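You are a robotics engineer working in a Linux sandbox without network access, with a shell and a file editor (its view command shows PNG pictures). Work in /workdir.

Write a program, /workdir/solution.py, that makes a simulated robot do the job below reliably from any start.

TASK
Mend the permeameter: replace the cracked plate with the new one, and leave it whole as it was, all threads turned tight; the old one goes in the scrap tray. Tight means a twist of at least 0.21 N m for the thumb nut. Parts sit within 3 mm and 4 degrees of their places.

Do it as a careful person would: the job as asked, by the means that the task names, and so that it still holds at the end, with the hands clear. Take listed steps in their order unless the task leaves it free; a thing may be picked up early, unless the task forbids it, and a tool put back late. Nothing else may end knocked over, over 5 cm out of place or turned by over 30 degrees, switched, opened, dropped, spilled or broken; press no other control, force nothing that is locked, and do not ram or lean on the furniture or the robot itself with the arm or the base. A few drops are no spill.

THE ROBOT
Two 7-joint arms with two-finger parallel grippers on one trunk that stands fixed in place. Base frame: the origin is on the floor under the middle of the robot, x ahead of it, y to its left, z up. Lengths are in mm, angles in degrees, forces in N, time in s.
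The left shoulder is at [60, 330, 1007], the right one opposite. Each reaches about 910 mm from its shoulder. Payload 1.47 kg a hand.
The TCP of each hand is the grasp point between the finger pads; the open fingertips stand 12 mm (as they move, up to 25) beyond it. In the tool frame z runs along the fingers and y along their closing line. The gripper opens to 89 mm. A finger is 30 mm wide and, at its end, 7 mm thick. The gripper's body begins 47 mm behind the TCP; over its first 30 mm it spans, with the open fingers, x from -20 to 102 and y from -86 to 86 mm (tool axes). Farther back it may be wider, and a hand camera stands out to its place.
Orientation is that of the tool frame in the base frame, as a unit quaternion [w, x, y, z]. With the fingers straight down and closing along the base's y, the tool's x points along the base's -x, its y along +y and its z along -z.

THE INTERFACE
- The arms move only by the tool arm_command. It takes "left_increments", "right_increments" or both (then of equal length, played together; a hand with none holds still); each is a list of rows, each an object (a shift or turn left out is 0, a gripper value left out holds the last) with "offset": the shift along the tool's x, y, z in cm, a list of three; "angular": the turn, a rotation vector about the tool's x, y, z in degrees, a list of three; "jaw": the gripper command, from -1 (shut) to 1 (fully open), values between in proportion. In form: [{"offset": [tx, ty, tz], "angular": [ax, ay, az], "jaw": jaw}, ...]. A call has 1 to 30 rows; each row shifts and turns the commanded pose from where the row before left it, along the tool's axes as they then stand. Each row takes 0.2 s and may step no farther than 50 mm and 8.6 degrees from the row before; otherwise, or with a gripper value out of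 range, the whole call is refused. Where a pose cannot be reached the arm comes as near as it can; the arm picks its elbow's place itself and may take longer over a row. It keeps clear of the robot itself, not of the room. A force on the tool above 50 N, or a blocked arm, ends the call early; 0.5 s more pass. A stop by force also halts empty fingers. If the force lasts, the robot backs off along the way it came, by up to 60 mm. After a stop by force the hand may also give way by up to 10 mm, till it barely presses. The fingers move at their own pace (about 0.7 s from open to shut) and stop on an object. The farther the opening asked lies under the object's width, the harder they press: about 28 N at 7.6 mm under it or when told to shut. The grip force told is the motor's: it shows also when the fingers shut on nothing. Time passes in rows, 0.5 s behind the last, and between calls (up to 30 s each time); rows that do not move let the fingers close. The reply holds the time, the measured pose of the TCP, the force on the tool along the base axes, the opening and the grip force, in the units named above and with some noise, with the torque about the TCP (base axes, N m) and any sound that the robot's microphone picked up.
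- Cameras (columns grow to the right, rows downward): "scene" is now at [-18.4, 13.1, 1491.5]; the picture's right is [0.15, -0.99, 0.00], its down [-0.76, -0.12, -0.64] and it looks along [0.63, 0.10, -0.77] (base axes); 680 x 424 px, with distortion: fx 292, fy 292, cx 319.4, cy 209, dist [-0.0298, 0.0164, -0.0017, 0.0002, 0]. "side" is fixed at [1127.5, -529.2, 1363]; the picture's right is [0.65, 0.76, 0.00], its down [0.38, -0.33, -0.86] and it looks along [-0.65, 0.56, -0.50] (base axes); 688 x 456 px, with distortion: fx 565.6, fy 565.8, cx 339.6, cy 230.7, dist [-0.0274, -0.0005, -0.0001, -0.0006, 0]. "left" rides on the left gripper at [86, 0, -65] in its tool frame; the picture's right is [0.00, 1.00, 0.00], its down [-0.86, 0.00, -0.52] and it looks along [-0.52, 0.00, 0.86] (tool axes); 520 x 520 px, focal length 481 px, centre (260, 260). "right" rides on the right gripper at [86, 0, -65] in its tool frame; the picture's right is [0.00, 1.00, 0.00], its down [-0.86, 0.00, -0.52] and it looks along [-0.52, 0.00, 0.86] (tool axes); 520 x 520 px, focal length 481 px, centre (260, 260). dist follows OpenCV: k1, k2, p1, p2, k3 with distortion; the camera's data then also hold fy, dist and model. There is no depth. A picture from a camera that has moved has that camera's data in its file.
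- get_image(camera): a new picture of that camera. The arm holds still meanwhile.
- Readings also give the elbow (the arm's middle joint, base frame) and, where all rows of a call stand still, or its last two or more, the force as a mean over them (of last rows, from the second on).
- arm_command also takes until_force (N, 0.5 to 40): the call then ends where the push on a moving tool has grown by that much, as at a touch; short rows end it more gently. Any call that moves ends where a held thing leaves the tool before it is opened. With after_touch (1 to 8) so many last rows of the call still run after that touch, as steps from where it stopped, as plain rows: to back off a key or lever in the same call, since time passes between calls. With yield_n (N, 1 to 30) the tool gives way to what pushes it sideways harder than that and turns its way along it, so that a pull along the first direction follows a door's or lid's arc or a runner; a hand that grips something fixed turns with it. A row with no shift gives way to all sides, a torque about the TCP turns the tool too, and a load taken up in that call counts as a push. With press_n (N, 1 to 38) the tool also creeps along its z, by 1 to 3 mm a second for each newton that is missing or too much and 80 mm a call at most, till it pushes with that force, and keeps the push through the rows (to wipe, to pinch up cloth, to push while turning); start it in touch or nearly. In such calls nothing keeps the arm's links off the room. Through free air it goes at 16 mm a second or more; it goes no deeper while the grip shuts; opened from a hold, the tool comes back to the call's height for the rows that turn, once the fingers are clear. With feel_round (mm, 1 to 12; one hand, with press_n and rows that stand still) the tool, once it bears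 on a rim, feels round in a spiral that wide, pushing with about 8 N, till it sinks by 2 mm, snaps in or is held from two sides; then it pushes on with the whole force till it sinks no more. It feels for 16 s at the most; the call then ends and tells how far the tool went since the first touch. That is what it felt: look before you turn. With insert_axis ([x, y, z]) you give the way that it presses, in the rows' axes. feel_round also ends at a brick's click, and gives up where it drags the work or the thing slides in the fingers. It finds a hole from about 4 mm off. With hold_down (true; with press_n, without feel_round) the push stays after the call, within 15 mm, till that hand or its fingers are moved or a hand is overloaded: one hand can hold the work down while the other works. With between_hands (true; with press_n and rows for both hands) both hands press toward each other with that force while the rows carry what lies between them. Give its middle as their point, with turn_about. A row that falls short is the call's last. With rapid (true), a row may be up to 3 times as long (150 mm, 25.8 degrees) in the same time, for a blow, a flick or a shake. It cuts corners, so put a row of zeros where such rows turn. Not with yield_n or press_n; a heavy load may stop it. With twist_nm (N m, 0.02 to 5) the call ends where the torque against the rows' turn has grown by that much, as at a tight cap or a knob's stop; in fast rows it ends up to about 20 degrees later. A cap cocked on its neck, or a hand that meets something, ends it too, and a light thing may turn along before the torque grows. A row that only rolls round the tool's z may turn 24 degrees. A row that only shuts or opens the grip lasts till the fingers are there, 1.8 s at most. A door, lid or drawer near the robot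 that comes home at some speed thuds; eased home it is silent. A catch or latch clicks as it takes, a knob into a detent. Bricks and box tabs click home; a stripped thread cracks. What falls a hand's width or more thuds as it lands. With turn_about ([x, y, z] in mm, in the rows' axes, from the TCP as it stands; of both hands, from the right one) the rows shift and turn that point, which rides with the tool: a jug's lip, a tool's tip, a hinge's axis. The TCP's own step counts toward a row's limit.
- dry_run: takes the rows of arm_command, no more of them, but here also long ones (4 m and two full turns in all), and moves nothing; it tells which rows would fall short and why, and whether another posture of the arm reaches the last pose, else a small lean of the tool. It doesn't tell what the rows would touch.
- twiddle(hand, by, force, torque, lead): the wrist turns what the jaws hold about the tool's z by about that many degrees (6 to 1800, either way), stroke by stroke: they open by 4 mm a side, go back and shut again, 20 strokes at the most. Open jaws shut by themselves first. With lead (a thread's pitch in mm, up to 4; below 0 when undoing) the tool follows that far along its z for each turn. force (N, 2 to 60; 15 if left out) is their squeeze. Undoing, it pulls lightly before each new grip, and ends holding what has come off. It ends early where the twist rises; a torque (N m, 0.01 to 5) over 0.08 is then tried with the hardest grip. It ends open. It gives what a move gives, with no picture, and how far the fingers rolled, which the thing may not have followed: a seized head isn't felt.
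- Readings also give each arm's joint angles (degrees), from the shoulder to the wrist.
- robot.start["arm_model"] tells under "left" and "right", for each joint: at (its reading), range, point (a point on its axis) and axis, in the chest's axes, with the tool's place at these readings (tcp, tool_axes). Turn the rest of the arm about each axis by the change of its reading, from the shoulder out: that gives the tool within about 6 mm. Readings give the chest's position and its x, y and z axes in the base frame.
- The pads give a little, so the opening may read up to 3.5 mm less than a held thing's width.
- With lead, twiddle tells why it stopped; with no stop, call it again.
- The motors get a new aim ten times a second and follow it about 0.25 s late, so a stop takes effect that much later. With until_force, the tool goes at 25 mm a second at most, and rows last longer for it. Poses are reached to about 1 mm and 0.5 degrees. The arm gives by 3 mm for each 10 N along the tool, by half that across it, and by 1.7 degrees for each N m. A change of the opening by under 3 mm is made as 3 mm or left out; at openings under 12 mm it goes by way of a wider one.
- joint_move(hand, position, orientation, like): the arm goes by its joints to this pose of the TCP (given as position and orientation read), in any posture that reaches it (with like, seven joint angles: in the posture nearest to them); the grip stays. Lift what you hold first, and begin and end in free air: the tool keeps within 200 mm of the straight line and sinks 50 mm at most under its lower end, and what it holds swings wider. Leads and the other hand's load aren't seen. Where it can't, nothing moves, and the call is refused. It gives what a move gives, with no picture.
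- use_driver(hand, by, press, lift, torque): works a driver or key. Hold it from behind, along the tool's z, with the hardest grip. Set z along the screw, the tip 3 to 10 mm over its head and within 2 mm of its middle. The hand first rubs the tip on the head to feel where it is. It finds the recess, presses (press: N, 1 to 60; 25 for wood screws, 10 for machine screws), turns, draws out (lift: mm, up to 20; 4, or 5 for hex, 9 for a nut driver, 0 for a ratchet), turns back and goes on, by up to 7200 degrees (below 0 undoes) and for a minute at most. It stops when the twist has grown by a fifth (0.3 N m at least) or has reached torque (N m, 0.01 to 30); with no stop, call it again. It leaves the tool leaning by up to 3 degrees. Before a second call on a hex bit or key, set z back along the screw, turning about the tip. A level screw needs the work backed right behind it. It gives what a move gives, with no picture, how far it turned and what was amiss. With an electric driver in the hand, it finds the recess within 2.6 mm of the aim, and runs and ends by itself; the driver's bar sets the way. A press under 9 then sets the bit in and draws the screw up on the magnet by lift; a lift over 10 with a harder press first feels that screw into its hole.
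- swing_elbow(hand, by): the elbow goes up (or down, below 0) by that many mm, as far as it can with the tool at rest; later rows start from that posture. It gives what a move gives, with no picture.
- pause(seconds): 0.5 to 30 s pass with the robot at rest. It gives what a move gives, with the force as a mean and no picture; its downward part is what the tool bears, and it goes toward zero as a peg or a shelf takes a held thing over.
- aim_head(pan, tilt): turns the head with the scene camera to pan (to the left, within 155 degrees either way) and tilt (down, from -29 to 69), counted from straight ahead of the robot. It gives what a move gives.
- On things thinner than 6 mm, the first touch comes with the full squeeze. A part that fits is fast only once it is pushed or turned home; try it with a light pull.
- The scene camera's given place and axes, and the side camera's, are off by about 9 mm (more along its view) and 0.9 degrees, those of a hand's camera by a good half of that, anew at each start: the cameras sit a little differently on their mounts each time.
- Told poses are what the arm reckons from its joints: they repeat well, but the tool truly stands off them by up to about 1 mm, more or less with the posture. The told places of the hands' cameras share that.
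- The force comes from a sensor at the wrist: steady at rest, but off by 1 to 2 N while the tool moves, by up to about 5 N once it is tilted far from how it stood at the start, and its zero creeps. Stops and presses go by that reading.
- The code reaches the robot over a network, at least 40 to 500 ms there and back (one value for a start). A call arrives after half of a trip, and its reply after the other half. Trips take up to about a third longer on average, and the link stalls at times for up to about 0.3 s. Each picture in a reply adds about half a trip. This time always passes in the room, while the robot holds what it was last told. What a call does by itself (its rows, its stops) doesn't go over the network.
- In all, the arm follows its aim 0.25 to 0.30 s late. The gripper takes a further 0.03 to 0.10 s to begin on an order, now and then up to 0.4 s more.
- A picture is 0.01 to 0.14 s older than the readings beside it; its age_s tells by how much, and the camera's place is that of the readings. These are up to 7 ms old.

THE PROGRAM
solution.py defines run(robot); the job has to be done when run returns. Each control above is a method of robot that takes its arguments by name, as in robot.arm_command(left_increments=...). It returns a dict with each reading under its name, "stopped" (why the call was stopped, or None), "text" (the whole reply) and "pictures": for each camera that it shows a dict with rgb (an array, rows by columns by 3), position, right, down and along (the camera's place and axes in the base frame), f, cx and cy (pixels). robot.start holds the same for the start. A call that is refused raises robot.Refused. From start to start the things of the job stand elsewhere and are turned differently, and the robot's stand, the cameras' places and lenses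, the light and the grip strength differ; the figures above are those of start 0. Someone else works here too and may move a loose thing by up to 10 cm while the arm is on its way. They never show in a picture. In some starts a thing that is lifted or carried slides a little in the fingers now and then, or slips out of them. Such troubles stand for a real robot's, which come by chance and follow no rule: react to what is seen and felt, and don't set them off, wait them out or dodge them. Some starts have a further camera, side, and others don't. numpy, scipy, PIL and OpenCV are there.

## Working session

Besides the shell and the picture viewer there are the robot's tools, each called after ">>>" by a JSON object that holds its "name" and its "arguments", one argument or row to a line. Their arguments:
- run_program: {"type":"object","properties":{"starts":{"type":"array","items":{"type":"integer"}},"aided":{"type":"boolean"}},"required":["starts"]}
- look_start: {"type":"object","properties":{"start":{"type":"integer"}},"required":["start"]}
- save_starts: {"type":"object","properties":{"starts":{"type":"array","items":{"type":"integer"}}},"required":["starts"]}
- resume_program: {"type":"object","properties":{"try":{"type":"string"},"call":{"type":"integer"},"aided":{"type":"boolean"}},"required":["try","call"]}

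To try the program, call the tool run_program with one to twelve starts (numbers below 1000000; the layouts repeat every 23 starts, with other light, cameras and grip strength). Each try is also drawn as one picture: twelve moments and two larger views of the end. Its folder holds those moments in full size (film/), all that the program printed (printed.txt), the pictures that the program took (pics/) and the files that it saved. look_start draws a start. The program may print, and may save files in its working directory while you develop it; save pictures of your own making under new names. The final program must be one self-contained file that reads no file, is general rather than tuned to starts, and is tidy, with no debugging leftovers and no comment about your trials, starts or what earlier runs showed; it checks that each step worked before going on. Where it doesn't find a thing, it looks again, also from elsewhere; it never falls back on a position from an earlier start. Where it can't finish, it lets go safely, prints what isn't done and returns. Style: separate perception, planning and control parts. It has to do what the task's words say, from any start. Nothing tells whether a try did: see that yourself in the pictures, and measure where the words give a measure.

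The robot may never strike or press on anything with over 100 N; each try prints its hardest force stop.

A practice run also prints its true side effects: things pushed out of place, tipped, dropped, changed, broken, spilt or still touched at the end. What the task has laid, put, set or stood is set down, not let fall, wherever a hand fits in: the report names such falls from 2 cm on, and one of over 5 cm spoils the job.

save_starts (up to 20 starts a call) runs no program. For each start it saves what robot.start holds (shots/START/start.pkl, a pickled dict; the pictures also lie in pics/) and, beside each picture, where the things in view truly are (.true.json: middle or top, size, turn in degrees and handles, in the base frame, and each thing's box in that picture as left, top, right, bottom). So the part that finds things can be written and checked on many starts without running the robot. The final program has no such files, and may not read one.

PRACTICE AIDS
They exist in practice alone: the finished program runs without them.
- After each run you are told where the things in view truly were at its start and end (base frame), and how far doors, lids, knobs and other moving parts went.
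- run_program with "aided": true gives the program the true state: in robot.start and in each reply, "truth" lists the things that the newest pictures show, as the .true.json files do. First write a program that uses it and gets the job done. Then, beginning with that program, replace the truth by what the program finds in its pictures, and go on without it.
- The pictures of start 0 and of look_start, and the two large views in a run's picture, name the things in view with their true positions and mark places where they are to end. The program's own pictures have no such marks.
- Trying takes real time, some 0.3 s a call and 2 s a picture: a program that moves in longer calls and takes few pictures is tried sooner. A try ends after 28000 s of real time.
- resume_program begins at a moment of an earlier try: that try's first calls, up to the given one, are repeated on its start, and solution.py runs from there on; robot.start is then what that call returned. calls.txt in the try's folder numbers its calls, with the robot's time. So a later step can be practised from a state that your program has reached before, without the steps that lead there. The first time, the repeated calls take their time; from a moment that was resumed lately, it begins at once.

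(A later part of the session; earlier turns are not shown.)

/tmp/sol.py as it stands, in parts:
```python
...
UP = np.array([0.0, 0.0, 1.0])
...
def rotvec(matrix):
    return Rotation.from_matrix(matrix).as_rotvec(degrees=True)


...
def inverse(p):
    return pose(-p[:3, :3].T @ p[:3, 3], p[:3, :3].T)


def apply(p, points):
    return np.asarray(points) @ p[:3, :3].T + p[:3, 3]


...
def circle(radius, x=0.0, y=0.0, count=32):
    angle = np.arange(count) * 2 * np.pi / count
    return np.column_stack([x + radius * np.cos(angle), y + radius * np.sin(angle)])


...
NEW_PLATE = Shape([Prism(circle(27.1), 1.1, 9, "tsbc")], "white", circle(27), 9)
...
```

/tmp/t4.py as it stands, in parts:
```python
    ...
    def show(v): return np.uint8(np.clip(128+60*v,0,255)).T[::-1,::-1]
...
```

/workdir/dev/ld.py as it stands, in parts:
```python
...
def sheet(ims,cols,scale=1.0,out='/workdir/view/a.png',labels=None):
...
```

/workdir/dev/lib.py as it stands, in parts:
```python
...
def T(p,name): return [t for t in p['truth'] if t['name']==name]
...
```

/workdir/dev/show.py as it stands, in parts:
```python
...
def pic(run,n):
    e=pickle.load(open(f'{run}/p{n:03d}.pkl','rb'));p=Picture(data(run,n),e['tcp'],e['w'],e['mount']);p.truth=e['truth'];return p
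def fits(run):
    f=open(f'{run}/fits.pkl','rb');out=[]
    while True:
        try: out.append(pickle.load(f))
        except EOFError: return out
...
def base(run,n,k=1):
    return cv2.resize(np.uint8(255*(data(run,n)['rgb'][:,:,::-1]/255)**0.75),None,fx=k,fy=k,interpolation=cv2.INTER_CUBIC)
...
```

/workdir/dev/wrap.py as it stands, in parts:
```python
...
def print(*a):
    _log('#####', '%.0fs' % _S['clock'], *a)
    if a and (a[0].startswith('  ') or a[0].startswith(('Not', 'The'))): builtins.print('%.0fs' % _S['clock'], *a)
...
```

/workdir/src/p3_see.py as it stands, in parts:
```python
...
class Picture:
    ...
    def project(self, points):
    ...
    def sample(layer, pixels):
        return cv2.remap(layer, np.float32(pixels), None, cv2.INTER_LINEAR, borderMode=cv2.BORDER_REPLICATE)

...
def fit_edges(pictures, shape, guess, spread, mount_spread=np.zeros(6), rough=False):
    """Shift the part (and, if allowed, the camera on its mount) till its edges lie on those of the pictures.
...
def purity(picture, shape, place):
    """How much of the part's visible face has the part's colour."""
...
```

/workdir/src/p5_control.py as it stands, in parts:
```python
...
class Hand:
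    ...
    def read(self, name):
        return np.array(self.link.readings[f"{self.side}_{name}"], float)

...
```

```bash
cd /workdir; for s in 0 2 3 4 6 9; do echo == $s; grep -E "find_in_hand.*(new plate|cracked)" runs/016_start$s/log.txt | head -8 | cut -c1-220; done; n=$(grep -n "put on the new plate" runs/016_start9/log.txt | head -1 | cut -d: -f1); sed -n "$n,+48p" runs/016_start9/log.txt | cut -c1-210
```

```text
== 0
      find_in_hand #152: cracked plate at [590.5 -49.3 885.8] yaw -137.4 tilt 0.0 sup 0.79/176 pur 1.00  ERR [-0.5 -0.3] z -1.2 held [-0.5 -0.2 25. ] change [-0.5 -0.2  0.8]
      find_in_hand #199: cracked plate at [826.5  99.7 881.6] yaw 163.1 tilt 3.7 sup 0.91/116 pur 1.00  ERR [0.5 0.7] z 0.6 held [-8.5 -0.2 26.5] change [ 1.1 -0.2  0. ]
      find_in_hand #229: new plate NONE 
      find_in_hand #231: new plate NONE 
      find_in_hand #269: new plate NONE 
      find_in_hand #271: new plate NONE 
      find_in_hand #309: new plate NONE 
      find_in_hand #311: new plate NONE 
== 2
      find_in_hand #157: cracked plate at [635.   89.2 886.8] yaw 88.8 tilt 0.0 sup 0.80/176 pur 0.98  ERR [-0.  -0.8] z -0.2 held [-0.9  0.  25.1] change [-0.9  0.   0.9]
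      find_in_hand #200: cracked plate at [ 761.5 -159.5  889.5] yaw -166.2 tilt 3.2 sup 0.91/126 pur 1.00  ERR [-0.5  0.5] z 2.5 ttilt 3 held [-0.5 -0.2 22.3] change [ 0.3 -0.2 -2.3]
      find_in_hand #232: new plate NONE 
      find_in_hand #234: new plate NONE 
      find_in_hand #264: new plate NONE 
      find_in_hand #266: new plate NONE 
      find_in_hand #296: new plate NONE 
      find_in_hand #298: new plate NONE 
== 3
      find_in_hand #162: cracked plate at [624.4 219.5 885.5] yaw -136.5 tilt 0.0 sup 0.94/133 pur 1.00  ERR [-0.6 -0.5] z -1.5 held [-0.7 -0.  25. ] change [-0.7 -0.   0.9]
      find_in_hand #165: cracked plate at [ 574.6 -134.7  885.8] yaw 138.2 tilt 0.0 sup 0.80/133 pur 1.00  ERR [-0.4  0.3] z -1.2 held [-0.8 -0.  25. ] change [-0. -0. -0.]
      find_in_hand #234: new plate NONE 
      find_in_hand #262: new plate NONE 
      find_in_hand #264: new plate NONE 
      find_in_hand #294: new plate NONE 
      find_in_hand #296: new plate NONE 
      find_in_hand #326: new plate NONE 
== 4
      find_in_hand #160: cracked plate at [675.8  16.6 887.1] yaw -128.8 tilt 0.0 sup 0.92/172 pur 1.00  ERR [-0.2 -0.4] z 0.1 held [-0.7 -0.  24.9] change [-0.7 -0.   0.8]
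      find_in_hand #203: cracked plate at [ 654.9 -234.8  888.9] yaw -170.8 tilt 0.0 sup 0.89/178 pur 1.00  ERR [0.9 0.2] z 0.9 held [ 0.3 -0.1 23.1] change [ 0.3 -0.1 -1. ]
      find_in_hand #232: new plate NONE 
      find_in_hand #266: new plate NONE 
      find_in_hand #268: new plate NONE 
      find_in_hand #305: new plate NONE 
      find_in_hand #307: new plate NONE 
      find_in_hand #340: new plate NONE 
== 6
      find_in_hand #184: cracked plate at [705.7 257.4 885.5] yaw -160.2 tilt 0.2 sup 0.93/131 pur 1.00  ERR [-0.3 -0.6] z -1.5 held [-0.6 -0.  25.5] change [-0.6 -0.   1.3]
      find_in_hand #234: cracked plate at [717.5 -49.  886.1] yaw -156.6 tilt 2.7 sup 0.92/124 pur 1.00  ERR [1.5 0. ] z 1.1 ttilt 3 held [ 0.8  0.8 25. ] change [0.8 0.8 0.8]
      find_in_hand #271: new plate NONE 
      find_in_hand #273: new plate NONE 
      find_in_hand #321: new plate NONE 
      find_in_hand #323: new plate NONE 
      find_in_hand #353: new plate NONE 
      find_in_hand #355: new plate NONE 
== 9
      find_in_hand #163: cracked plate at [606.1 155.4 887.3] yaw -123.0 tilt 0.0 sup 0.91/131 pur 1.00  ERR [ 0.1 -0.6] z -0.7 held [-1.  -0.  24.6] change [-1.  -0.   0.5]
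      find_in_hand #166: cracked plate at [683.8 -65.9 886.8] yaw 147.9 tilt 7.9 sup 0.94/133 pur 1.00  ERR [0.8 0.1] z 2.8 ttilt 8 held [-1.1 -0.  24.7] change [-0.1 -0.   0.1]
      find_in_hand #201: new plate NONE 
      find_in_hand #230: new plate NONE 
      find_in_hand #232: new plate NONE 
      find_in_hand #262: new plate NONE 
      find_in_hand #264: new plate NONE 
      find_in_hand #294: new plate NONE 
##### 619s put on the new plate
177 620s l jaw  p[673.4 -64.6 911.2] F[-0.3 -0.2  0.6] Mz -0.01 w 66.8 g 0 J7 0  [jaws<pick<fetch<put_on]
178 622s l 7rows  p[763.6  96.7 911.3] F[-0.3 -0.4  0.9] Mz -0.01 w 66.8 g 0 J7 -1  [move<hover<view<pick]
179 623s l idle  p[763.6  97.  911.1] F[-0.2 -0.2  0.8] Mz -0.01 w 66.8 g 0 J7 -1  [look<view<pick<fetch]
180 get_image left  [look<view<pick<fetch]
      find #180: new plate at [763.4  96.6 739.1] yaw 56.4 tilt 0.0 sup 0.78/64 pur 1.00  ERR [ 0.4 -0.4] z -0.9 
181 624s l 1rows  p[763.6  96.9 911.1] F[-0.1 -0.2  0.8] Mz -0.01 w 66.8 g 0 J7 -1  [move<hover<pick<fetch]
182 625s l 5rows  p[763.5  96.8 820.4] F[ 0.  -0.2  1.2] Mz -0.01 w 66.8 g 0 J7 -0  [move<pick<fetch<put_on]
183 626s l idle  p[763.2  97.1 820.2] F[-0.4 -0.3  0.8] Mz -0.02 w 66.8 g 0 J7 -0  [look<pick<fetch<put_on]
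184 get_image left  [look<pick<fetch<put_on]
      find #184: new plate at [763.3  96.9 739.2] yaw 56.4 tilt 0.0 sup 0.99/80 pur 1.00  ERR [ 0.3 -0.1] z -0.8 
185 630s l 14rows {'until_force': 5.0} p[763.1  97.  767. ] F[-0.1 -0.1  0.6] Mz -0.02 w 66.8 g 0 J7 -0  [feel<approach<touch_down<grasp]
186 632s l 10rows {'until_force': 3.5} p[762.6  97.5 761.2] F[-0.6  0.   1.5] Mz -0.03 w 66.8 g 0 J7 -0 stopped in row 9 (left hand): the force on the tool changed by as much as was asked; the commanded pose no
187 633s l idle  p[762.7  97.4 761.3] F[-0.5 -0.1  1.3] Mz -0.02 w 66.8 g 0 J7 -0  [touch_down<grasp<pick<fetch]
188 634s l 1rows  p[763.6  96.5 765.6] F[-0.5 -0.3  0.4] Mz -0.01 w 66.8 g 0 J7 -0  [move<grasp<pick<fetch]
189 635s l idle  p[763.6  96.5 765.5] F[-0.4 -0.4  0.4] Mz -0.01 w 66.8 g 0 J7 -0  [trim<grasp<pick<fetch]
190 636s l 1rows  p[763.6  96.5 765.5] F[-0.5 -0.4  0.5] Mz -0.01 w 66.8 g 0 J7 -0  [move<trim<grasp<pick]
191 636s l idle  p[763.6  96.5 765.5] F[-0.4 -0.4  0.5] Mz -0.01 w 66.8 g 0 J7 -0  [trim<grasp<pick<fetch]
192 637s l 1rows  p[763.8  97.6 765.4] F[-0.4 -0.3  0.7] Mz 0.00 w 66.8 g 0 J7 -1  [move<trim<grasp<pick]
193 638s l idle  p[763.8  97.5 765.4] F[-0.4 -0.3  0.7] Mz -0.01 w 66.8 g 0 J7 -1  [trim<grasp<pick<fetch]
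194 639s l 1rows  p[762.8  96.4 765.4] F[-0.3 -0.3  0.7] Mz -0.01 w 66.8 g 0 J7 -0  [move<trim<grasp<pick]
195 639s l idle  p[762.9  96.4 765.4] F[-0.4 -0.3  0.7] Mz -0.01 w 66.8 g 0 J7 -0  [trim<grasp<pick<fetch]
196 640s l 1rows  p[762.9  96.4 765.4] F[-0.3 -0.4  0.6] Mz -0.01 w 66.8 g 0 J7 -0  [move<trim<grasp<pick]
197 641s l jaw  p[762.8  97.6 765.6] F[-0.4 -0.3  0.6] Mz -0.01 w 54.0 g 27 J7 -1  [jaws<shut_on<grasp<pick]
198 643s l 4rows  p[763.1  97.  777.9] F[-0.4 -0.2  0.3] Mz -0.02 w 54.0 g 28 J7 -0  [move<pick<fetch<put_on]
199 645s l 7rows  p[762.3  97.4 910.1] F[-0.2 -0.2 -0.1] Mz -0.01 w 54.0 g 28 J7 -0  [move<rise<pick<fetch]
200 645s l idle  p[762.2  96.8 911. ] F[-0.3  0.   0.3] Mz -0.01 w 54.0 g 28 J7 -0  [look<fetch<put_on]
201 get_image left  [look<fetch<put_on]
      find_in_hand #201: new plate NONE 
202 648s l 12rows  p[613.2 410.8 911.1] F[-0.3 -0.6  0.3] Mz -0.01 w 54.0 g 28 J7 19  [move<hover<set_down<park]
203 650s l 5rows  p[614.2 411.4 820. ] F[-0.3 -0.1  0.5] Mz -0.02 w 54.0 g 28 J7 17  [move<set_down<park<fetch]
204 653s l 10rows {'until_force': 5.0} p[614.  411.7 780.4] F[-0.3  0.   0.3] Mz -0.01 w 54.0 g 28 J7 16  [feel<approach<touch_down<set_down]
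205 657s l 30rows {'until_force': 3.5} p[614.4 411.4 765.4] F[-0.5 -0.2  1.1] Mz -0.03 w 54.0 g 28 J7 16 stopped in row 18 (left hand): the force on the tool changed by as much as was asked; the commanded pose 
206 658s l idle  p[614.4 411.5 765.4] F[-0.4 -0.3  1. ] Mz -0.02 w 54.0 g 28 J7 16  [touch_down<set_down<park<fetch]
207 659s l jaw  p[614.4 411.5 765.4] F[-0.4  0.   0.8] Mz -0.02 w 66.5 g 0 J7 16  [jaws<let_go<set_down<park]
208 660s l 3rows  p[613.9 411.6 785.3] F[-0.2 -0.1  0.4] Mz -0.03 w 66.5 g 0 J7 16  [move<set_down<park<fetch]
209 662s l 7rows  p[613.8 412.9 910.9] F[-0.5 -0.2  0.3] Mz -0.02 w 66.5 g 0 J7 18  [move<rise<set_down<park]
210 663s l jaw  p[613.9 412.7 911.4] F[-0.4 -0.1  0.5] Mz -0.02 w 66.5 g 0 J7 18  [jaws<pick<fetch<put_on]
211 664s l 1rows  p[614.2 412.4 912. ] F[0.2 0.5 0.9] Mz -0.01 w 66.5 g 0 J7 16  [move<hover<view<pick]
212 664s l idle  p[614.  412.9 911.5] F[-0.2  0.1  0.5] Mz -0.02 w 66.5 g 0 J7 16  [look<view<pick<fetch]
213 get_image left  [look<view<pick<fetch]
      find #213: new plate at [615.2 412.  739.1] yaw -151.7 tilt 0.0 sup 0.88/64 pur 1.00  ERR [ 0.2 -0. ] z -0.9 
214 665s l 1rows  p[615.3 412.8 911.7] F[-0.1  0.1  0.4] Mz -0.02 w 66.5 g 0 J7 16  [move<hover<pick<fetch]
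215 667s l 5rows  p[614.7 412.5 818.4] F[-0.3  0.   0.3] Mz -0.02 w 66.5 g 0 J7 14  [move<pick<fetch<put_on]
216 668s l idle  p[614.5 412.7 818.4] F[-0.4  0.   0.3] Mz -0.01 w 66.5 g 0 J7 14  [look<pick<fetch<put_on]
217 get_image left  [look<pick<fetch<put_on]
      find #217: new plate at [615.1 411.8 739.1] yaw -151.7 tilt 0.0 sup 1.00/125 pur 1.00  ERR [ 0.1 -0.2] z -0.9 
218 671s l 14rows {'until_force': 5.0} p[614.7 412.5 763.3] F[-0.2  0.1  0.4] Mz -0.02 w 66.5 g 0 J7 13  [feel<approach<touch_down<grasp]
219 673s l 11rows {'until_force': 3.5} p[614.9 412.5 759.9] F[-0.6  0.3  1. ] Mz 0.00 w 66.8 g 1 J7 13 stopped in row 8 (left hand): the force on the tool changed by as much as was asked; the commanded pose now
```

```bash
cd /workdir && python dev/show.py 016_start9 201 230 232 016_start0 229 016_start2 232 016_start3 234
```

```text
(no output)
```

View /workdir/view/a.png

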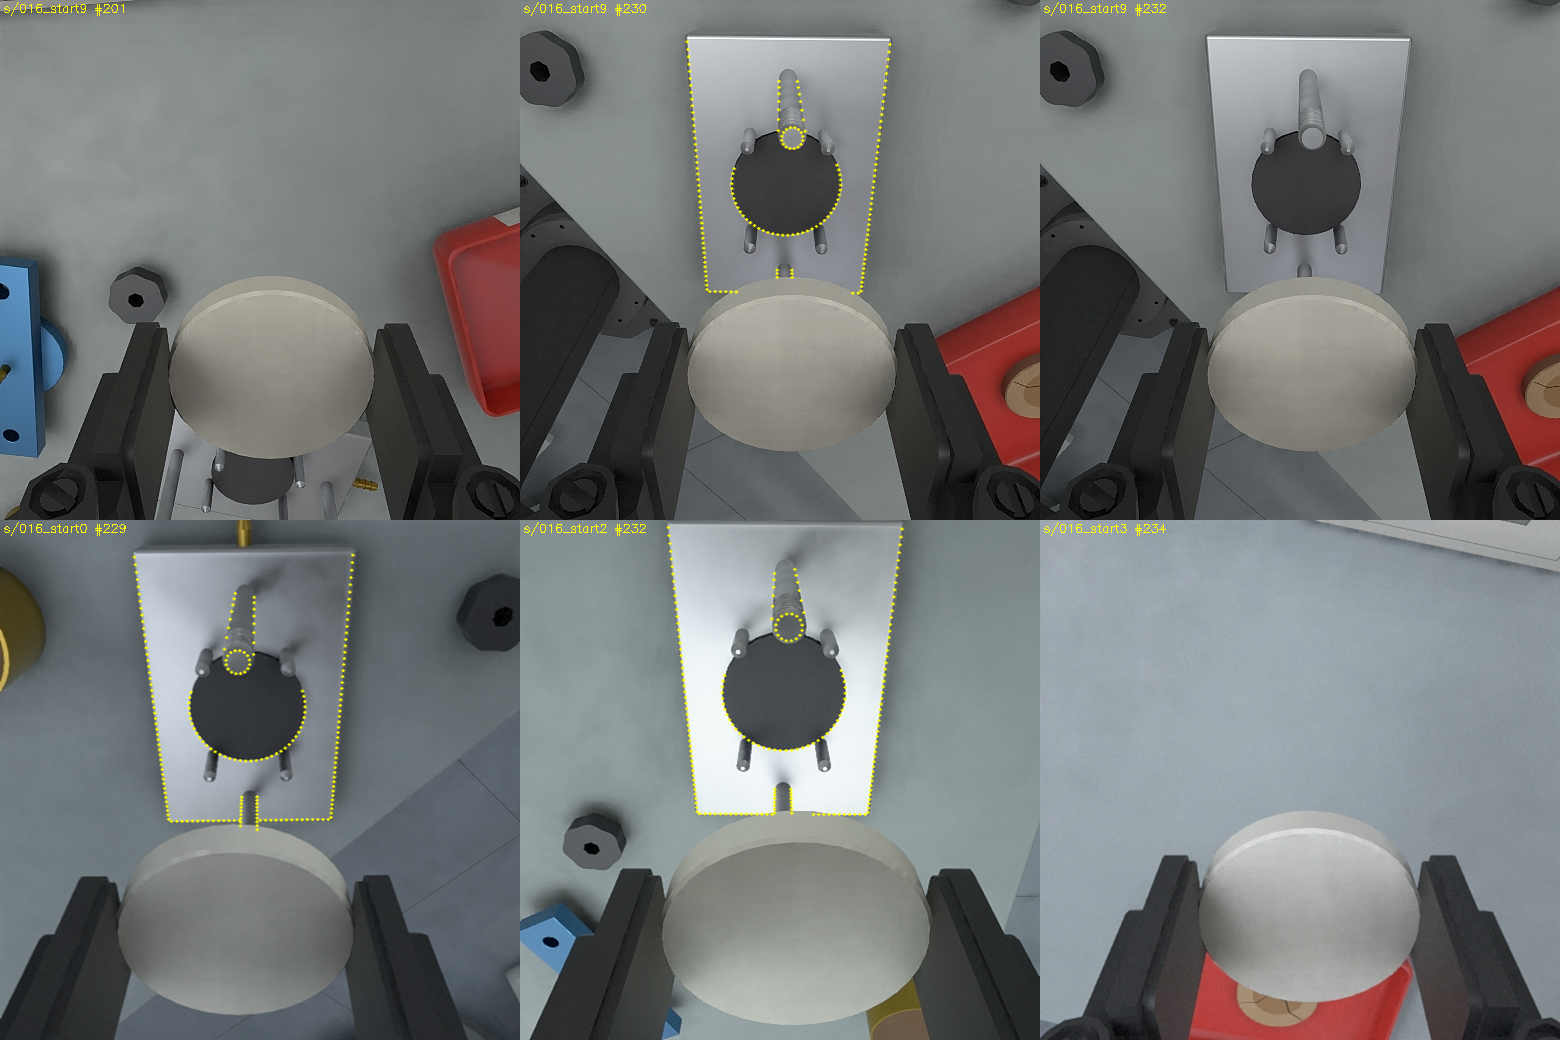

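```bash
cd /workdir && cat > /tmp/t6.py <<'E'
import sys
sys.argv=['x']
src=open('/workdir/dev/show.py').read().split("if __name__")[0]
exec(src)
import time
for run in sorted(glob.glob('/workdir/runs/016_*')):
    k=0
    for name,n,screens,place,prisms,args in fits(run):
        if name=='find_in_hand' and place is None:
            k+=1
            if k%2==0: continue
            p=pic(run,n);held=args[0];guess=p.tool@held
            f=fit_edges([p],NEW_PLATE,guess,[3,1.5,2,0,4,0])
            ch=inverse(guess)@f.place
            t=T({'truth':p.truth},'new plate')
            c=np.array(t[0]['centre']) if t else np.zeros(3)
            pts=apply(f.place,np.column_stack([circle(14),np.full(32,9)]))
            tone=np.median(p.sample(np.float32(p.tones),p.project(pts)[None])[0],0)
            print(run[-7:],n,'sup %.2f/%d'%(f.support,f.edges),'pur %.2f'%purity(p,NEW_PLATE,f.place),ch[:3,3],'tip %.1f'%rotvec(ch[:3,:3])[1],'err',apply(f.place,4.5*UP)-c,t[0].get('tilt') if t else '',tone)
E
python /tmp/t6.py; grep -n "did not agree" -B32 runs/016_start3/log.txt | grep -E "find|calib" | cut -c1-200;  grep -n "closed to 39" -B22 runs/016_start3/log.txt | cut -c1-180;  grep -n "closed to 39" -B22 runs/016_start6/log.txt | cut -c1-180
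```

```text
_start0 229 sup 0.56/176 pur 0.49 [-0.12 -0.11 -0.29] tip 0.4 err [-0.9  -0.05 -1.13] 0 [0.1  0.08 0.15]
_start0 269 sup 0.65/176 pur 0.50 [ 0.29 -0.18 -0.64] tip -0.1 err [-0.75 -0.54 -1.58] 0 [0.1  0.08 0.15]
_start0 309 sup 0.67/172 pur 0.49 [ 0.34 -0.55 -0.99] tip 0.5 err [-1.6  -0.77 -1.23] 0 [0.1  0.08 0.15]
_start0 343 sup 0.88/176 pur 0.50 [ 0.4  -0.17 -0.69] tip -0.6 err [-0.73 -0.52 -2.13] 0 [0.11 0.08 0.15]
_start0 379 sup 0.70/176 pur 0.50 [ 0.43 -0.15 -0.87] tip -0.2 err [-0.44 -0.3  -2.11] 0 [0.11 0.08 0.15]
_start0 413 sup 0.55/176 pur 0.50 [-0.39 -0.1  -0.08] tip 0.9 err [-0.38 -0.2  -0.52] 0 [0.11 0.08 0.15]
_start2 232 sup 0.83/172 pur 0.37 [ 0.06  0.04 -0.38] tip -0.1 err [-0.71 -1.34  0.28] 0 [0.02 0.07 0.13]
_start2 264 sup 0.91/172 pur 0.37 [ 0.31  0.06 -0.06] tip -0.5 err [-0.65 -1.09  0.3 ] 0 [0.03 0.07 0.13]
_start2 296 sup 0.77/162 pur 0.36 [ 0.03  0.05 -0.11] tip -0.0 err [-0.19 -1.39  0.15] 0 [0.03 0.07 0.13]
_start2 335 sup 0.15/162 pur 0.33 [ 0.29  0.54 -0.21] tip -2.9 err [-0.89 -1.27  5.74] 0 [0.11 0.07 0.13]
_start2 378 sup 0.53/172 pur 0.36 [-0.47  0.03 -0.18] tip 1.5 err [-0.8  -1.89  0.68] 180 [0.02 0.07 0.13]
_start3 234 sup 0.97/158 pur 0.25 [ 0.65 -0.32  0.11] tip -1.2 err [ 0.87  0.03 -0.01] 4 [-0.02  0.08  0.15]
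_start3 264 sup 0.97/125 pur 0.26 [ 0.93 -0.03 -0.81] tip -0.5 err [-0.42 -0.66 -1.66] 0 [-0.04  0.08  0.15]
_start3 296 sup 0.96/127 pur 0.28 [ 0.25 -0.01 -0.75] tip -0.4 err [-0.47 -0.12 -1.59] 1 [-0.03  0.08  0.15]
_start3 328 sup 0.94/127 pur 0.27 [ 0.7  -0.01 -0.87] tip -0.7 err [-0.02 -0.03 -1.11] 0 [-0.05  0.08  0.15]
_start3 360 sup 0.97/127 pur 0.26 [ 0.7   0.   -0.91] tip -0.4 err [-0.87 -0.45 -0.95] 0 [-0.03  0.08  0.14]
_start4 232 sup 0.97/126 pur 0.27 [ 0.26  0.03 -0.95] tip -0.2 err [-0.34 -0.56 -0.42] 1 [-0.16  0.08  0.15]
_start4 268 sup 0.96/172 pur 0.39 [ 1.69 -0.01 -0.94] tip -1.0 err [-0.29 -1.   -0.58] 0 [0.03 0.08 0.14]
_start4 307 sup 0.95/172 pur 0.42 [ 0.46 -0.   -1.03] tip -0.6 err [-0.9  -1.38 -1.38] 0 [0.05 0.08 0.14]
_start4 342 sup 0.94/172 pur 0.42 [ 0.68  0.01 -0.62] tip -0.6 err [-0.88 -1.6  -0.47] 0 [0.05 0.08 0.14]
_start4 384 sup 0.95/172 pur 0.42 [ 1.17  0.02 -1.54] tip -0.5 err [-0.24 -1.17 -0.68] 0 [0.05 0.08 0.14]
_start4 421 sup 0.98/168 pur 0.40 [ 0.52  0.   -0.62] tip -0.8 err [-0.09 -1.45 -1.07] 0 [0.03 0.08 0.14]
_start4 456 sup 0.98/168 pur 0.42 [ 0.48 -0.01 -0.66] tip -0.4 err [-0.78 -1.28 -0.31] 0 [0.04 0.08 0.14]
_start6 271 sup 0.95/120 pur 0.28 [ 0.01 -0.02 -1.4 ] tip -0.5 err [-0.48 -1.44 -1.14] 0 [-0.01  0.08  0.15]
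_start6 321 sup 0.94/123 pur 0.26 [ 0.65 -0.04 -1.28] tip -0.4 err [ 0.07 -1.01 -1.32] 0 [-0.    0.07  0.15]
_start6 353 sup 0.95/120 pur 0.26 [ 1.08 -0.01 -0.94] tip -1.0 err [-0.07 -1.37 -1.69] 0 [-0.    0.08  0.16]
_start6 389 sup 0.94/120 pur 0.28 [ 0.15 -0.05 -2.17] tip -0.7 err [-0.16 -1.04 -1.91] 0 [-0.    0.07  0.15]
_start6 428 sup 0.96/120 pur 0.26 [ 1.27 -0.01 -1.34] tip -0.8 err [-0.4  -0.82 -1.99] 0 [-0.    0.08  0.15]
_start9 201 sup 0.97/130 pur 0.26 [ 0.14 -0.08 -1.2 ] tip -0.9 err [-0.66  0.57 -1.26] 3 [-0.05  0.08  0.15]
_start9 232 sup 0.95/131 pur 0.38 [ 0.5   0.01 -1.05] tip -0.6 err [-0.5  -0.47 -0.6 ] 1 [0.01 0.08 0.15]
_start9 264 sup 0.95/131 pur 0.36 [ 0.96  0.06 -0.89] tip -1.0 err [-0.08 -0.74 -1.24] 0 [-0.01  0.08  0.15]
_start9 296 sup 0.96/131 pur 0.36 [ 0.56  0.03 -0.81] tip -0.8 err [ 0.08 -0.97 -1.25] 0 [-0.    0.08  0.15]
_start9 330 sup 0.95/133 pur 0.37 [ 0.53  0.08 -1.41] tip -0.4 err [-0.03 -0.04 -1.65] 0 [0.02 0.08 0.15]
_start9 362 sup 0.95/131 pur 0.35 [ 0.99  0.03 -1.1 ] tip -0.4 err [-0.59 -0.64 -1.45] 0 [-0.01  0.08  0.15]
_start9 401 sup 0.94/131 pur 0.37 [ 0.33 -0.   -1.01] tip -0.7 err [-0.63 -0.19 -0.75] 0 [0.   0.08 0.15]
217-      find #175: cracked plate at [ 582.6 -129.9  742.2] yaw 138.6 tilt 0.0 sup 0.89/64 pur 1.00  ERR [0.6 0.1] z -1.8 
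220-177 684s r 20rows  p[734.5 -63.6 914.3] F[-0.1  0.9 -0.3] Mz -0.01 w 88.8 g 0 J7 -130  [move<hover<view<calibrate]
221-178 686s r idle  p[733.4 -63.7 913.5] F[-0.6  0.5 -0.1] Mz -0.02 w 88.8 g 0 J7 -130  [look<view<calibrate<pick]
222-179 get_image right  [look<view<calibrate<pick]
223-      find #179: new plate at [762.  -91.5 731.4] yaw 0.0 tilt 0.0 sup 0.69/78 pur 1.00  ERR [ 8.  -2.5] z -8.6 
224-180 689s r 9rows  p[713.9  -8.9 913.1] F[-0.1  0.8 -0.4] Mz -0.03 w 88.8 g 0 J7 -54  [move<hover<view<calibrate]
225-181 690s r idle  p[713.9  -8.5 913.6] F[-0.6  0.4  0. ] Mz 0.00 w 88.8 g 0 J7 -54  [look<view<calibrate<pick]
226-182 get_image right  [look<view<calibrate<pick]
227-      find #182: new plate at [758.1 -94.1 737.5] yaw 0.0 tilt 0.0 sup 0.72/43 pur 1.00  ERR [ 4.1 -5.1] z -2.5 
228-183 694s r 9rows  p[779.  -90.5 913.2] F[-0.5  0.1 -0.8] Mz -0.01 w 88.8 g 0 J7 -5  [move<hover<view<calibrate]
229-184 695s r idle  p[778.9 -90.1 913.5] F[ 0.   0.7 -0.2] Mz -0.02 w 88.8 g 0 J7 -5  [look<view<calibrate<pick]
230-185 get_image right  [look<view<calibrate<pick]
231-      find #185: new plate at [751.  -93.4 734. ] yaw 0.0 tilt 0.0 sup 0.95/64 pur 1.00  ERR [-3.  -4.4] z -6.0 
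232-186 698s r 9rows  p[ 776.5 -193.3  912.8] F[ 0.1  1.  -0.5] Mz -0.01 w 88.8 g 0 J7 43  [move<hover<view<calibrate]
233-187 699s r idle  p[ 776.3 -194.1  913.2] F[-0.5  0.8  0.1] Mz -0.04 w 88.8 g 0 J7 43  [look<view<calibrate<pick]
234-188 get_image right  [look<view<calibrate<pick]
235-      find #188: new plate at [750.7 -89.5 738.1] yaw 0.0 tilt 0.0 sup 0.93/44 pur 1.00  ERR [-3.3 -0.5] z -1.9 
236-189 703s r 9rows  p[ 764.7 -154.3  913.1] F[-0.1  0.7  0.4] Mz -0.01 w 88.8 g 0 J7 116  [move<hover<view<calibrate]
237-190 704s r idle  p[ 764.6 -154.4  913. ] F[0.3 0.7 0.3] Mz -0.01 w 88.8 g 0 J7 116  [look<view<calibrate<pick]
238-191 get_image right  [look<view<calibrate<pick]
239-      find #191: new plate NONE 
240-      calibrate 4 mount [-1.6 -4.5 -0.6] [-0.  -0.2 -0. ] sup 0.77 [755.1 -89.4 735.4]
243-194 718s l idle  p[748.9 -81.5 969.8] F[-0.2  0.6 -0.7] Mz -0.04 w 66.8 g 0 J7 -2  [look<view<search<calibrate]
244-195 get_image left  [look<view<search<calibrate]
245-      find #195: new plate at [754.8 -89.1 738.9] yaw 0.0 tilt 0.0 sup 1.00/32 pur 1.00  ERR [ 0.8 -0.1] z -1.1 
455-367 1016s l 3rows  p[696.6  51.8 783.1] F[ 0.1  0.5 -0.5] Mz -0.01 w 67.2 g 0 J7 1  [move<set_down<park<recover]
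456-368 1018s l 7rows  p[696.6  52.1 910.5] F[-0.1  0.9 -0.9] Mz -0.01 w 67.2 g 0 J7 1  [move<rise<set_down<park]
457-369 1020s l 3rows  p[731.7  36.4 966.8] F[ 0.   0.8 -0.7] Mz -0.03 w 67.2 g 0 J7 1  [move<hover<view<search]
458-370 1022s l idle  p[731.9  36.5 968.1] F[ 0.   0.4 -0.8] Mz -0.02 w 67.2 g 0 J7 1  [look<view<search<recover]
459-371 get_image left  [look<view<search<recover]
460-      find #371: new plate at [697.5  51.2 738.9] yaw 156.5 tilt 0.0 sup 0.78/32 pur 1.00  ERR [-0.5  0.2] z -1.1 
461-372 1024s l jaw  p[731.8  36.5 967.9] F[ 0.   0.3 -0.8] Mz -0.02 w 67.2 g 0 J7 1  [jaws<pick<fetch<put_on]
462-373 1025s l 3rows  p[696.9  51.7 911.3] F[ 0.   0.5 -0.6] Mz 0.00 w 67.2 g 0 J7 1  [move<hover<view<pick]
463-374 1026s l idle  p[696.6  51.7 910.8] F[ 0.   0.6 -0.8] Mz -0.01 w 67.2 g 0 J7 1  [look<view<pick<fetch]
464-375 get_image left  [look<view<pick<fetch]
465-      find #375: new plate at [697.6  51.1 738.8] yaw 156.5 tilt 0.0 sup 0.77/64 pur 1.00  ERR [-0.4  0.1] z -1.2 
466-376 1028s l 1rows  p[696.6  51.7 910.8] F[-0.1  0.6 -0.7] Mz -0.01 w 67.2 g 0 J7 1  [move<hover<pick<fetch]
467-377 1030s l 5rows  p[696.8  51.2 819.2] F[-0.2  0.5 -0.3] Mz -0.01 w 67.2 g 0 J7 1  [move<pick<fetch<put_on]
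468-378 1031s l idle  p[696.8  51.3 818. ] F[ 0.   0.5 -0.5] Mz -0.01 w 67.2 g 0 J7 1  [look<pick<fetch<put_on]
469-379 get_image left  [look<pick<fetch<put_on]
470-      find #379: new plate at [697.5  51.3 738.9] yaw 156.5 tilt 0.0 sup 0.99/125 pur 1.00  ERR [-0.5  0.3] z -1.1 
471-380 1035s l 14rows {'until_force': 5.0} p[696.7  51.6 763. ] F[-0.3  0.8 -0.6] Mz -0.01 w 67.2 g 0 J7 1  [feel<approach<touch_down<grasp]
472-381 1038s l 11rows {'until_force': 3.5} p[696.8  51.4 759.4] F[-0.3  0.6  0.4] Mz -0.02 w 67.2 g 0 J7 1 stopped in row 9 (left hand): the force on the tool changed by as much a
473-382 1039s l idle  p[696.8  51.4 759.4] F[-0.4  0.6  0. ] Mz -0.02 w 67.2 g 0 J7 1  [touch_down<grasp<pick<fetch]
474-383 1040s l 1rows  p[697.7  51.6 763.2] F[ 0.2  0.7 -1. ] Mz -0.01 w 67.2 g 0 J7 1  [move<grasp<pick<fetch]
475-384 1041s l idle  p[697.8  51.5 763.6] F[ 0.1  0.6 -0.8] Mz -0.01 w 67.2 g 0 J7 1  [trim<grasp<pick<fetch]
476-385 1043s l jaw  p[697.8  51.5 764. ] F[-0.6  1.   0.8] Mz -0.01 w 39.1 g 0 J7 1  [jaws<shut_on<grasp<pick]
477:##### 1043s   the fingers closed to 39 mm, not on the new plate
341-280 780s l 3rows  p[582.8 416.2 784.3] F[ 0.2  0.5 -0.9] Mz 0.00 w 66.7 g 0 J7 -3  [move<set_down<park<recover]
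342-281 782s l 7rows  p[582.1 416.7 910.6] F[ 0.3  0.5 -1.6] Mz 0.00 w 66.7 g 0 J7 -1  [move<rise<set_down<park]
343-282 783s l 4rows  p[660.8 429.5 956.8] F[ 0.2  0.2 -0.9] Mz 0.01 w 66.7 g 0 J7 -2  [move<hover<view<search]
344-283 784s l idle  p[660.7 428.7 956.4] F[-0.3  0.4 -0.8] Mz 0.01 w 66.7 g 0 J7 -2  [look<view<search<recover]
345-284 get_image left  [look<view<search<recover]
346-      find #284: new plate at [583.1 416.3 738.6] yaw -170.5 tilt 0.0 sup 0.89/38 pur 1.00  ERR [ 0.1 -0.7] z -1.4 
347-285 785s l jaw  p[660.7 428.7 956.4] F[-0.1  0.5 -0.9] Mz 0.01 w 66.7 g 0 J7 -2  [jaws<pick<fetch<put_on]
348-286 787s l 4rows  p[582.5 416.1 911.1] F[-0.1  0.4 -0.9] Mz 0.01 w 66.7 g 0 J7 -2  [move<hover<view<pick]
349-287 787s l idle  p[582.5 416.1 911.1] F[ 0.1  0.4 -0.9] Mz 0.01 w 66.7 g 0 J7 -2  [look<view<pick<fetch]
350-288 get_image left  [look<view<pick<fetch]
351-      find #288: new plate at [582.9 416.4 738.6] yaw -170.5 tilt 0.0 sup 0.83/64 pur 1.00  ERR [-0.1 -0.6] z -1.4 
352-289 788s l 1rows  p[582.6 416.1 911.1] F[-0.1  0.5 -0.9] Mz 0.01 w 66.7 g 0 J7 -2  [move<hover<pick<fetch]
353-290 790s l 5rows  p[582.  416.  817.7] F[-0.2  0.5 -1.2] Mz 0.02 w 66.7 g 0 J7 -3  [move<pick<fetch<put_on]
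354-291 791s l idle  p[582.1 415.8 818.1] F[ 0.   0.4 -0.9] Mz 0.02 w 66.7 g 0 J7 -3  [look<pick<fetch<put_on]
355-292 get_image left  [look<pick<fetch<put_on]
356-      find #292: new plate at [582.9 416.5 738.6] yaw -170.5 tilt 0.0 sup 0.98/125 pur 0.98  ERR [-0.1 -0.5] z -1.4 
357-293 794s l 14rows {'until_force': 5.0} p[582.7 415.6 763.2] F[-0.2  0.1 -1.2] Mz 0.01 w 66.7 g 0 J7 -4  [feel<approach<touch_down<grasp]
358-294 797s l 11rows {'until_force': 3.5} p[582.8 415.5 759.5] F[-0.4  0.4 -0.3] Mz 0.03 w 66.7 g 0 J7 -4 stopped in row 8 (left hand): the force on the tool changed by as much as
359-295 798s l idle  p[582.8 415.6 759.6] F[-0.5  0.6 -0.4] Mz 0.03 w 66.7 g 0 J7 -4  [touch_down<grasp<pick<fetch]
360-296 798s l 1rows  p[582.5 416.5 763.4] F[-0.2  0.2 -1.2] Mz 0.01 w 66.7 g 0 J7 -3  [move<grasp<pick<fetch]
361-297 799s l idle  p[582.6 416.5 763.4] F[-0.1  0.3 -1.3] Mz 0.01 w 66.7 g 0 J7 -3  [trim<grasp<pick<fetch]
362-298 800s l jaw  p[582.7 416.6 763.9] F[-0.1  0.1  0.2] Mz 0.01 w 38.9 g 0 J7 -3  [jaws<shut_on<grasp<pick]
363:##### 800s   the fingers closed to 39 mm, not on the new plate
```

```bash
cd /workdir && grep -n "plate slipped" -B22 -A8 runs/016_start2/log.txt | cut -c1-200; grep -n "nut slipped" -B8 -A12 runs/016_start2/log.txt | cut -c1-200; cat > /tmp/t7.py <<'E'
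import sys
src=open('/workdir/dev/show.py').read().split("if __name__")[0]
exec(src)
ims=[];labs=[]
for r,n in [('016_start2',335),('016_start2',378),('016_start0',229),('016_start9',232),('016_start4',232),('016_start2',200)]:
    im=base('/workdir/runs/'+r,n,2)[480:1040,180:860];ims.append(im);labs.append(f'{r} {n}')
sheet(ims,3,0.75,labels=labs)
E
python /tmp/t7.py
```

```text
398-322 858s l idle  p[619.9 393.8 764.4] F[ 0.6 -0.9 -0.4] Mz 0.01 w 66.9 g 0 J7 -2  [trim<grasp<pick<fetch]
399-323 859s l 1rows  p[619.9 393.8 764.5] F[ 0.6 -0.9 -0.2] Mz 0.01 w 66.9 g 0 J7 -2  [move<trim<grasp<pick]
400-324 860s l idle  p[619.9 393.8 764.4] F[ 0.6 -0.9 -0.3] Mz 0.00 w 66.9 g 0 J7 -2  [trim<grasp<pick<fetch]
401-325 861s l 1rows  p[619.8 392.4 764.2] F[ 0.3 -0.8 -0.3] Mz 0.00 w 66.9 g 0 J7 -1  [move<trim<grasp<pick]
402-326 862s l idle  p[619.8 392.5 764.3] F[ 0.2 -0.8 -0.5] Mz 0.01 w 66.9 g 0 J7 -1  [trim<grasp<pick<fetch]
403-327 863s l 1rows  p[619.9 393.9 764.4] F[ 0.2 -0.8 -0.4] Mz 0.00 w 66.9 g 0 J7 -2  [move<trim<grasp<pick]
404-328 864s l idle  p[620.7 394.  764.2] F[ 0.4 -0.8 -0.2] Mz 0.00 w 66.9 g 0 J7 -2  [trim<grasp<pick<fetch]
405-329 865s l 1rows  p[619.6 393.3 764.4] F[ 0.1 -0.7 -0.4] Mz 0.01 w 66.9 g 0 J7 -2  [move<trim<grasp<pick]
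406-330 866s l jaw  p[620.1 393.4 764.6] F[ 0.5 -0.9 -0.3] Mz 0.00 w 52.8 g 28 J7 -2  [jaws<shut_on<grasp<pick]
407-331 868s l 4rows  p[619.8 393.6 775.9] F[ 0.1 -0.7 -0.7] Mz 0.00 w 52.8 g 28 J7 -2  [move<pick<fetch<put_on]
408-332 870s l 7rows  p[619.9 392.7 912.1] F[ 0.4 -0.8 -1.4] Mz 0.00 w 52.8 g 28 J7 -1  [move<rise<pick<fetch]
409-333 873s l 13rows  p[636.   87.5 911.9] F[ 0.1 -0.5  0.1] Mz 0.00 w 52.5 g 28 J7 -62  [move<hover<over_seat<insert]
410-334 874s l idle  p[635.7  87.6 911.6] F[ 0.  -0.8 -0.8] Mz 0.01 w 52.5 g 28 J7 -62  [look<over_seat<insert<put_on]
411-335 get_image left  [look<over_seat<insert<put_on]
412-      find_in_hand #335: new plate NONE 
413-      find_cell #335: cell at [635.5  88.2 739.8] yaw 88.8 tilt 0.0 sup 0.83/214 pur 1.00  ERR [-0.7 -2.4] z -0.2 yaw -0.2 
414-##### 874s   the new plate sits askew in the fingers
415-336 876s l idle  p[635.7  87.6 911.6] F[-0.1 -0.9 -0.8] Mz 0.00 w 52.5 g 28 J7 -62  [look<recover]
416-337 get_image left  [look<recover]
417-      find_in_hand #337: new plate NONE 
418-338 878s l 13rows  p[631.4 164.1 911. ] F[ 0.  -0.6 -0.3] Mz 0.00 w 38.7 g 0 J7 -46 stopped in row 4 (left hand): the held thing left the tool; the commanded pose is now the measured one [move<hov
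419-339 879s l jaw  p[631.5 164.1 911. ] F[ 0.  -0.6 -0.3] Mz 0.00 w 66.9 g 0 J7 -46  [jaws<let_go<move<hover]
420:##### 879s   the new plate slipped out of the fingers
421-340 881s l 4rows  p[636.4  88.1 911.9] F[ 0.6 -0.6 -0.1] Mz 0.00 w 66.9 g 0 J7 -62  [move<hover<over_seat<inspect]
422-341 882s l idle  p[636.1  88.5 911.8] F[ 0.3 -0.8 -0.2] Mz 0.00 w 66.9 g 0 J7 -62  [look<over_seat<inspect<recover]
423-342 get_image left  [look<over_seat<inspect<recover]
424-      find_cell #342: cell at [635.6  88.6 739.8] yaw 88.9 tilt 0.0 sup 0.96/275 pur 1.00  ERR [-0.6 -2. ] z -0.2 yaw -0.1 
425-      find_on_cell #342: new plate NONE 
426-343 885s l 10rows  p[707.6 141.6 956.4] F[ 0.9 -1.  -0.9] Mz 0.01 w 66.9 g 0 J7 2  [move<hover<view<search]
427-344 886s l idle  p[707.7 141.6 957.8] F[ 0.5 -0.7 -0.4] Mz 0.01 w 66.9 g 0 J7 2  [look<view<search<recover]
428-345 get_image left  [look<view<search<recover]
114-88 480s l 4rows {'until_force': 10.0} p[634.2  39.4 882.3] F[ 0.1 -0.6 -0.5] Mz 0.01 w 32.1 g 28 J7 158  [feel<take_out<take_off]
115-89 482s l 2rows  p[634.6  39.3 912.1] F[ 0.3 -0.8 -0.2] Mz 0.00 w 32.1 g 28 J7 158  [move<rise<take_out<take_off]
116-90 483s l idle  p[634.5  39.2 911.6] F[ 0.4 -0.9 -0.1] Mz 0.00 w 32.1 g 27 J7 158  [look<take_out<take_off]
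117-91 get_image left  [look<take_out<take_off]
118-      find_in_hand #91: thumb nut at [634.6  38.4 882.3] yaw -40.8 tilt 0.7 sup 0.58/104 pur 1.00  ERR [-0.4 -1.6] z 0.3 held [-0.6 -0.1 29.3] change [-0.6 -0.1  1. ]
119-92 487s l 14rows  p[611.8 240.2 911.4] F[ 0.4 -0.9  0. ] Mz 0.01 w 32.1 g 28 J7 38  [move<hover<set_down<park]
120-93 488s l 5rows  p[611.8 240.6 824.4] F[ 0.3 -0.8 -0.1] Mz 0.01 w 15.6 g 0 J7 37 heard: thud | stopped in row 5 (left hand): the held thing left the tool; the commanded pose is now the measured on
121-94 490s l jaw  p[611.6 240.7 824.3] F[ 0.2 -0.7 -0.2] Mz 0.01 w 43.5 g 0 J7 37  [jaws<let_go<move<set_down]
122:##### 490s   the thumb nut slipped out of the fingers
123-95 491s l 5rows  p[611.  240.5 911.9] F[ 0.1 -0.6 -0.3] Mz 0.01 w 43.5 g 0 J7 38  [move<rise<recover]
124-96 493s l 6rows  p[690.1 228.8 964.8] F[ 0.5 -0.7  0.6] Mz 0.01 w 43.5 g 0 J7 -1  [move<hover<view<search]
125-97 494s l idle  p[689.6 228.1 964.4] F[ 0.4 -0.8 -0.1] Mz 0.00 w 43.5 g 0 J7 -1  [look<view<search<recover]
126-98 get_image left  [look<view<search<recover]
127-      find #98: thumb nut at [609.8 239.6 739.8] yaw -174.1 tilt 0.0 sup 0.97/70 pur 1.00  ERR [-0.2 -1.4] z -0.2 
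128-##### 494s take off the head
129-99 496s l jaw  p[689.6 228.1 964.4] F[ 0.3 -0.8  0. ] Mz 0.00 w 43.5 g 0 J7 -1  [jaws<take_out<take_off]
130-100 498s l 11rows  p[635.4  88.8 911.9] F[ 0.2 -0.2  0.2] Mz 0.01 w 43.5 g 0 J7 -64  [move<hover<over_seat<inspect]
131-101 499s l idle  p[635.5  89.  911.8] F[ 0.3 -0.2  0.1] Mz 0.01 w 43.5 g 0 J7 -64  [look<over_seat<inspect<take_out]
132-102 get_image left  [look<over_seat<inspect<take_out]
133-      find_cell #102: cell at [635.3  88.7 739.8] yaw 88.9 tilt 0.0 sup 0.96/215 pur 0.98  ERR [-0.8 -1.9] z -0.2 yaw -0.1 
134-      find_on_cell #102: cell head at [635.1  88.6 810.8] yaw 88.8 tilt 0.0 sup 0.97/264 pur 0.98  ERR [-0.9 -1.4] z -0.2 yaw -0.2 
```

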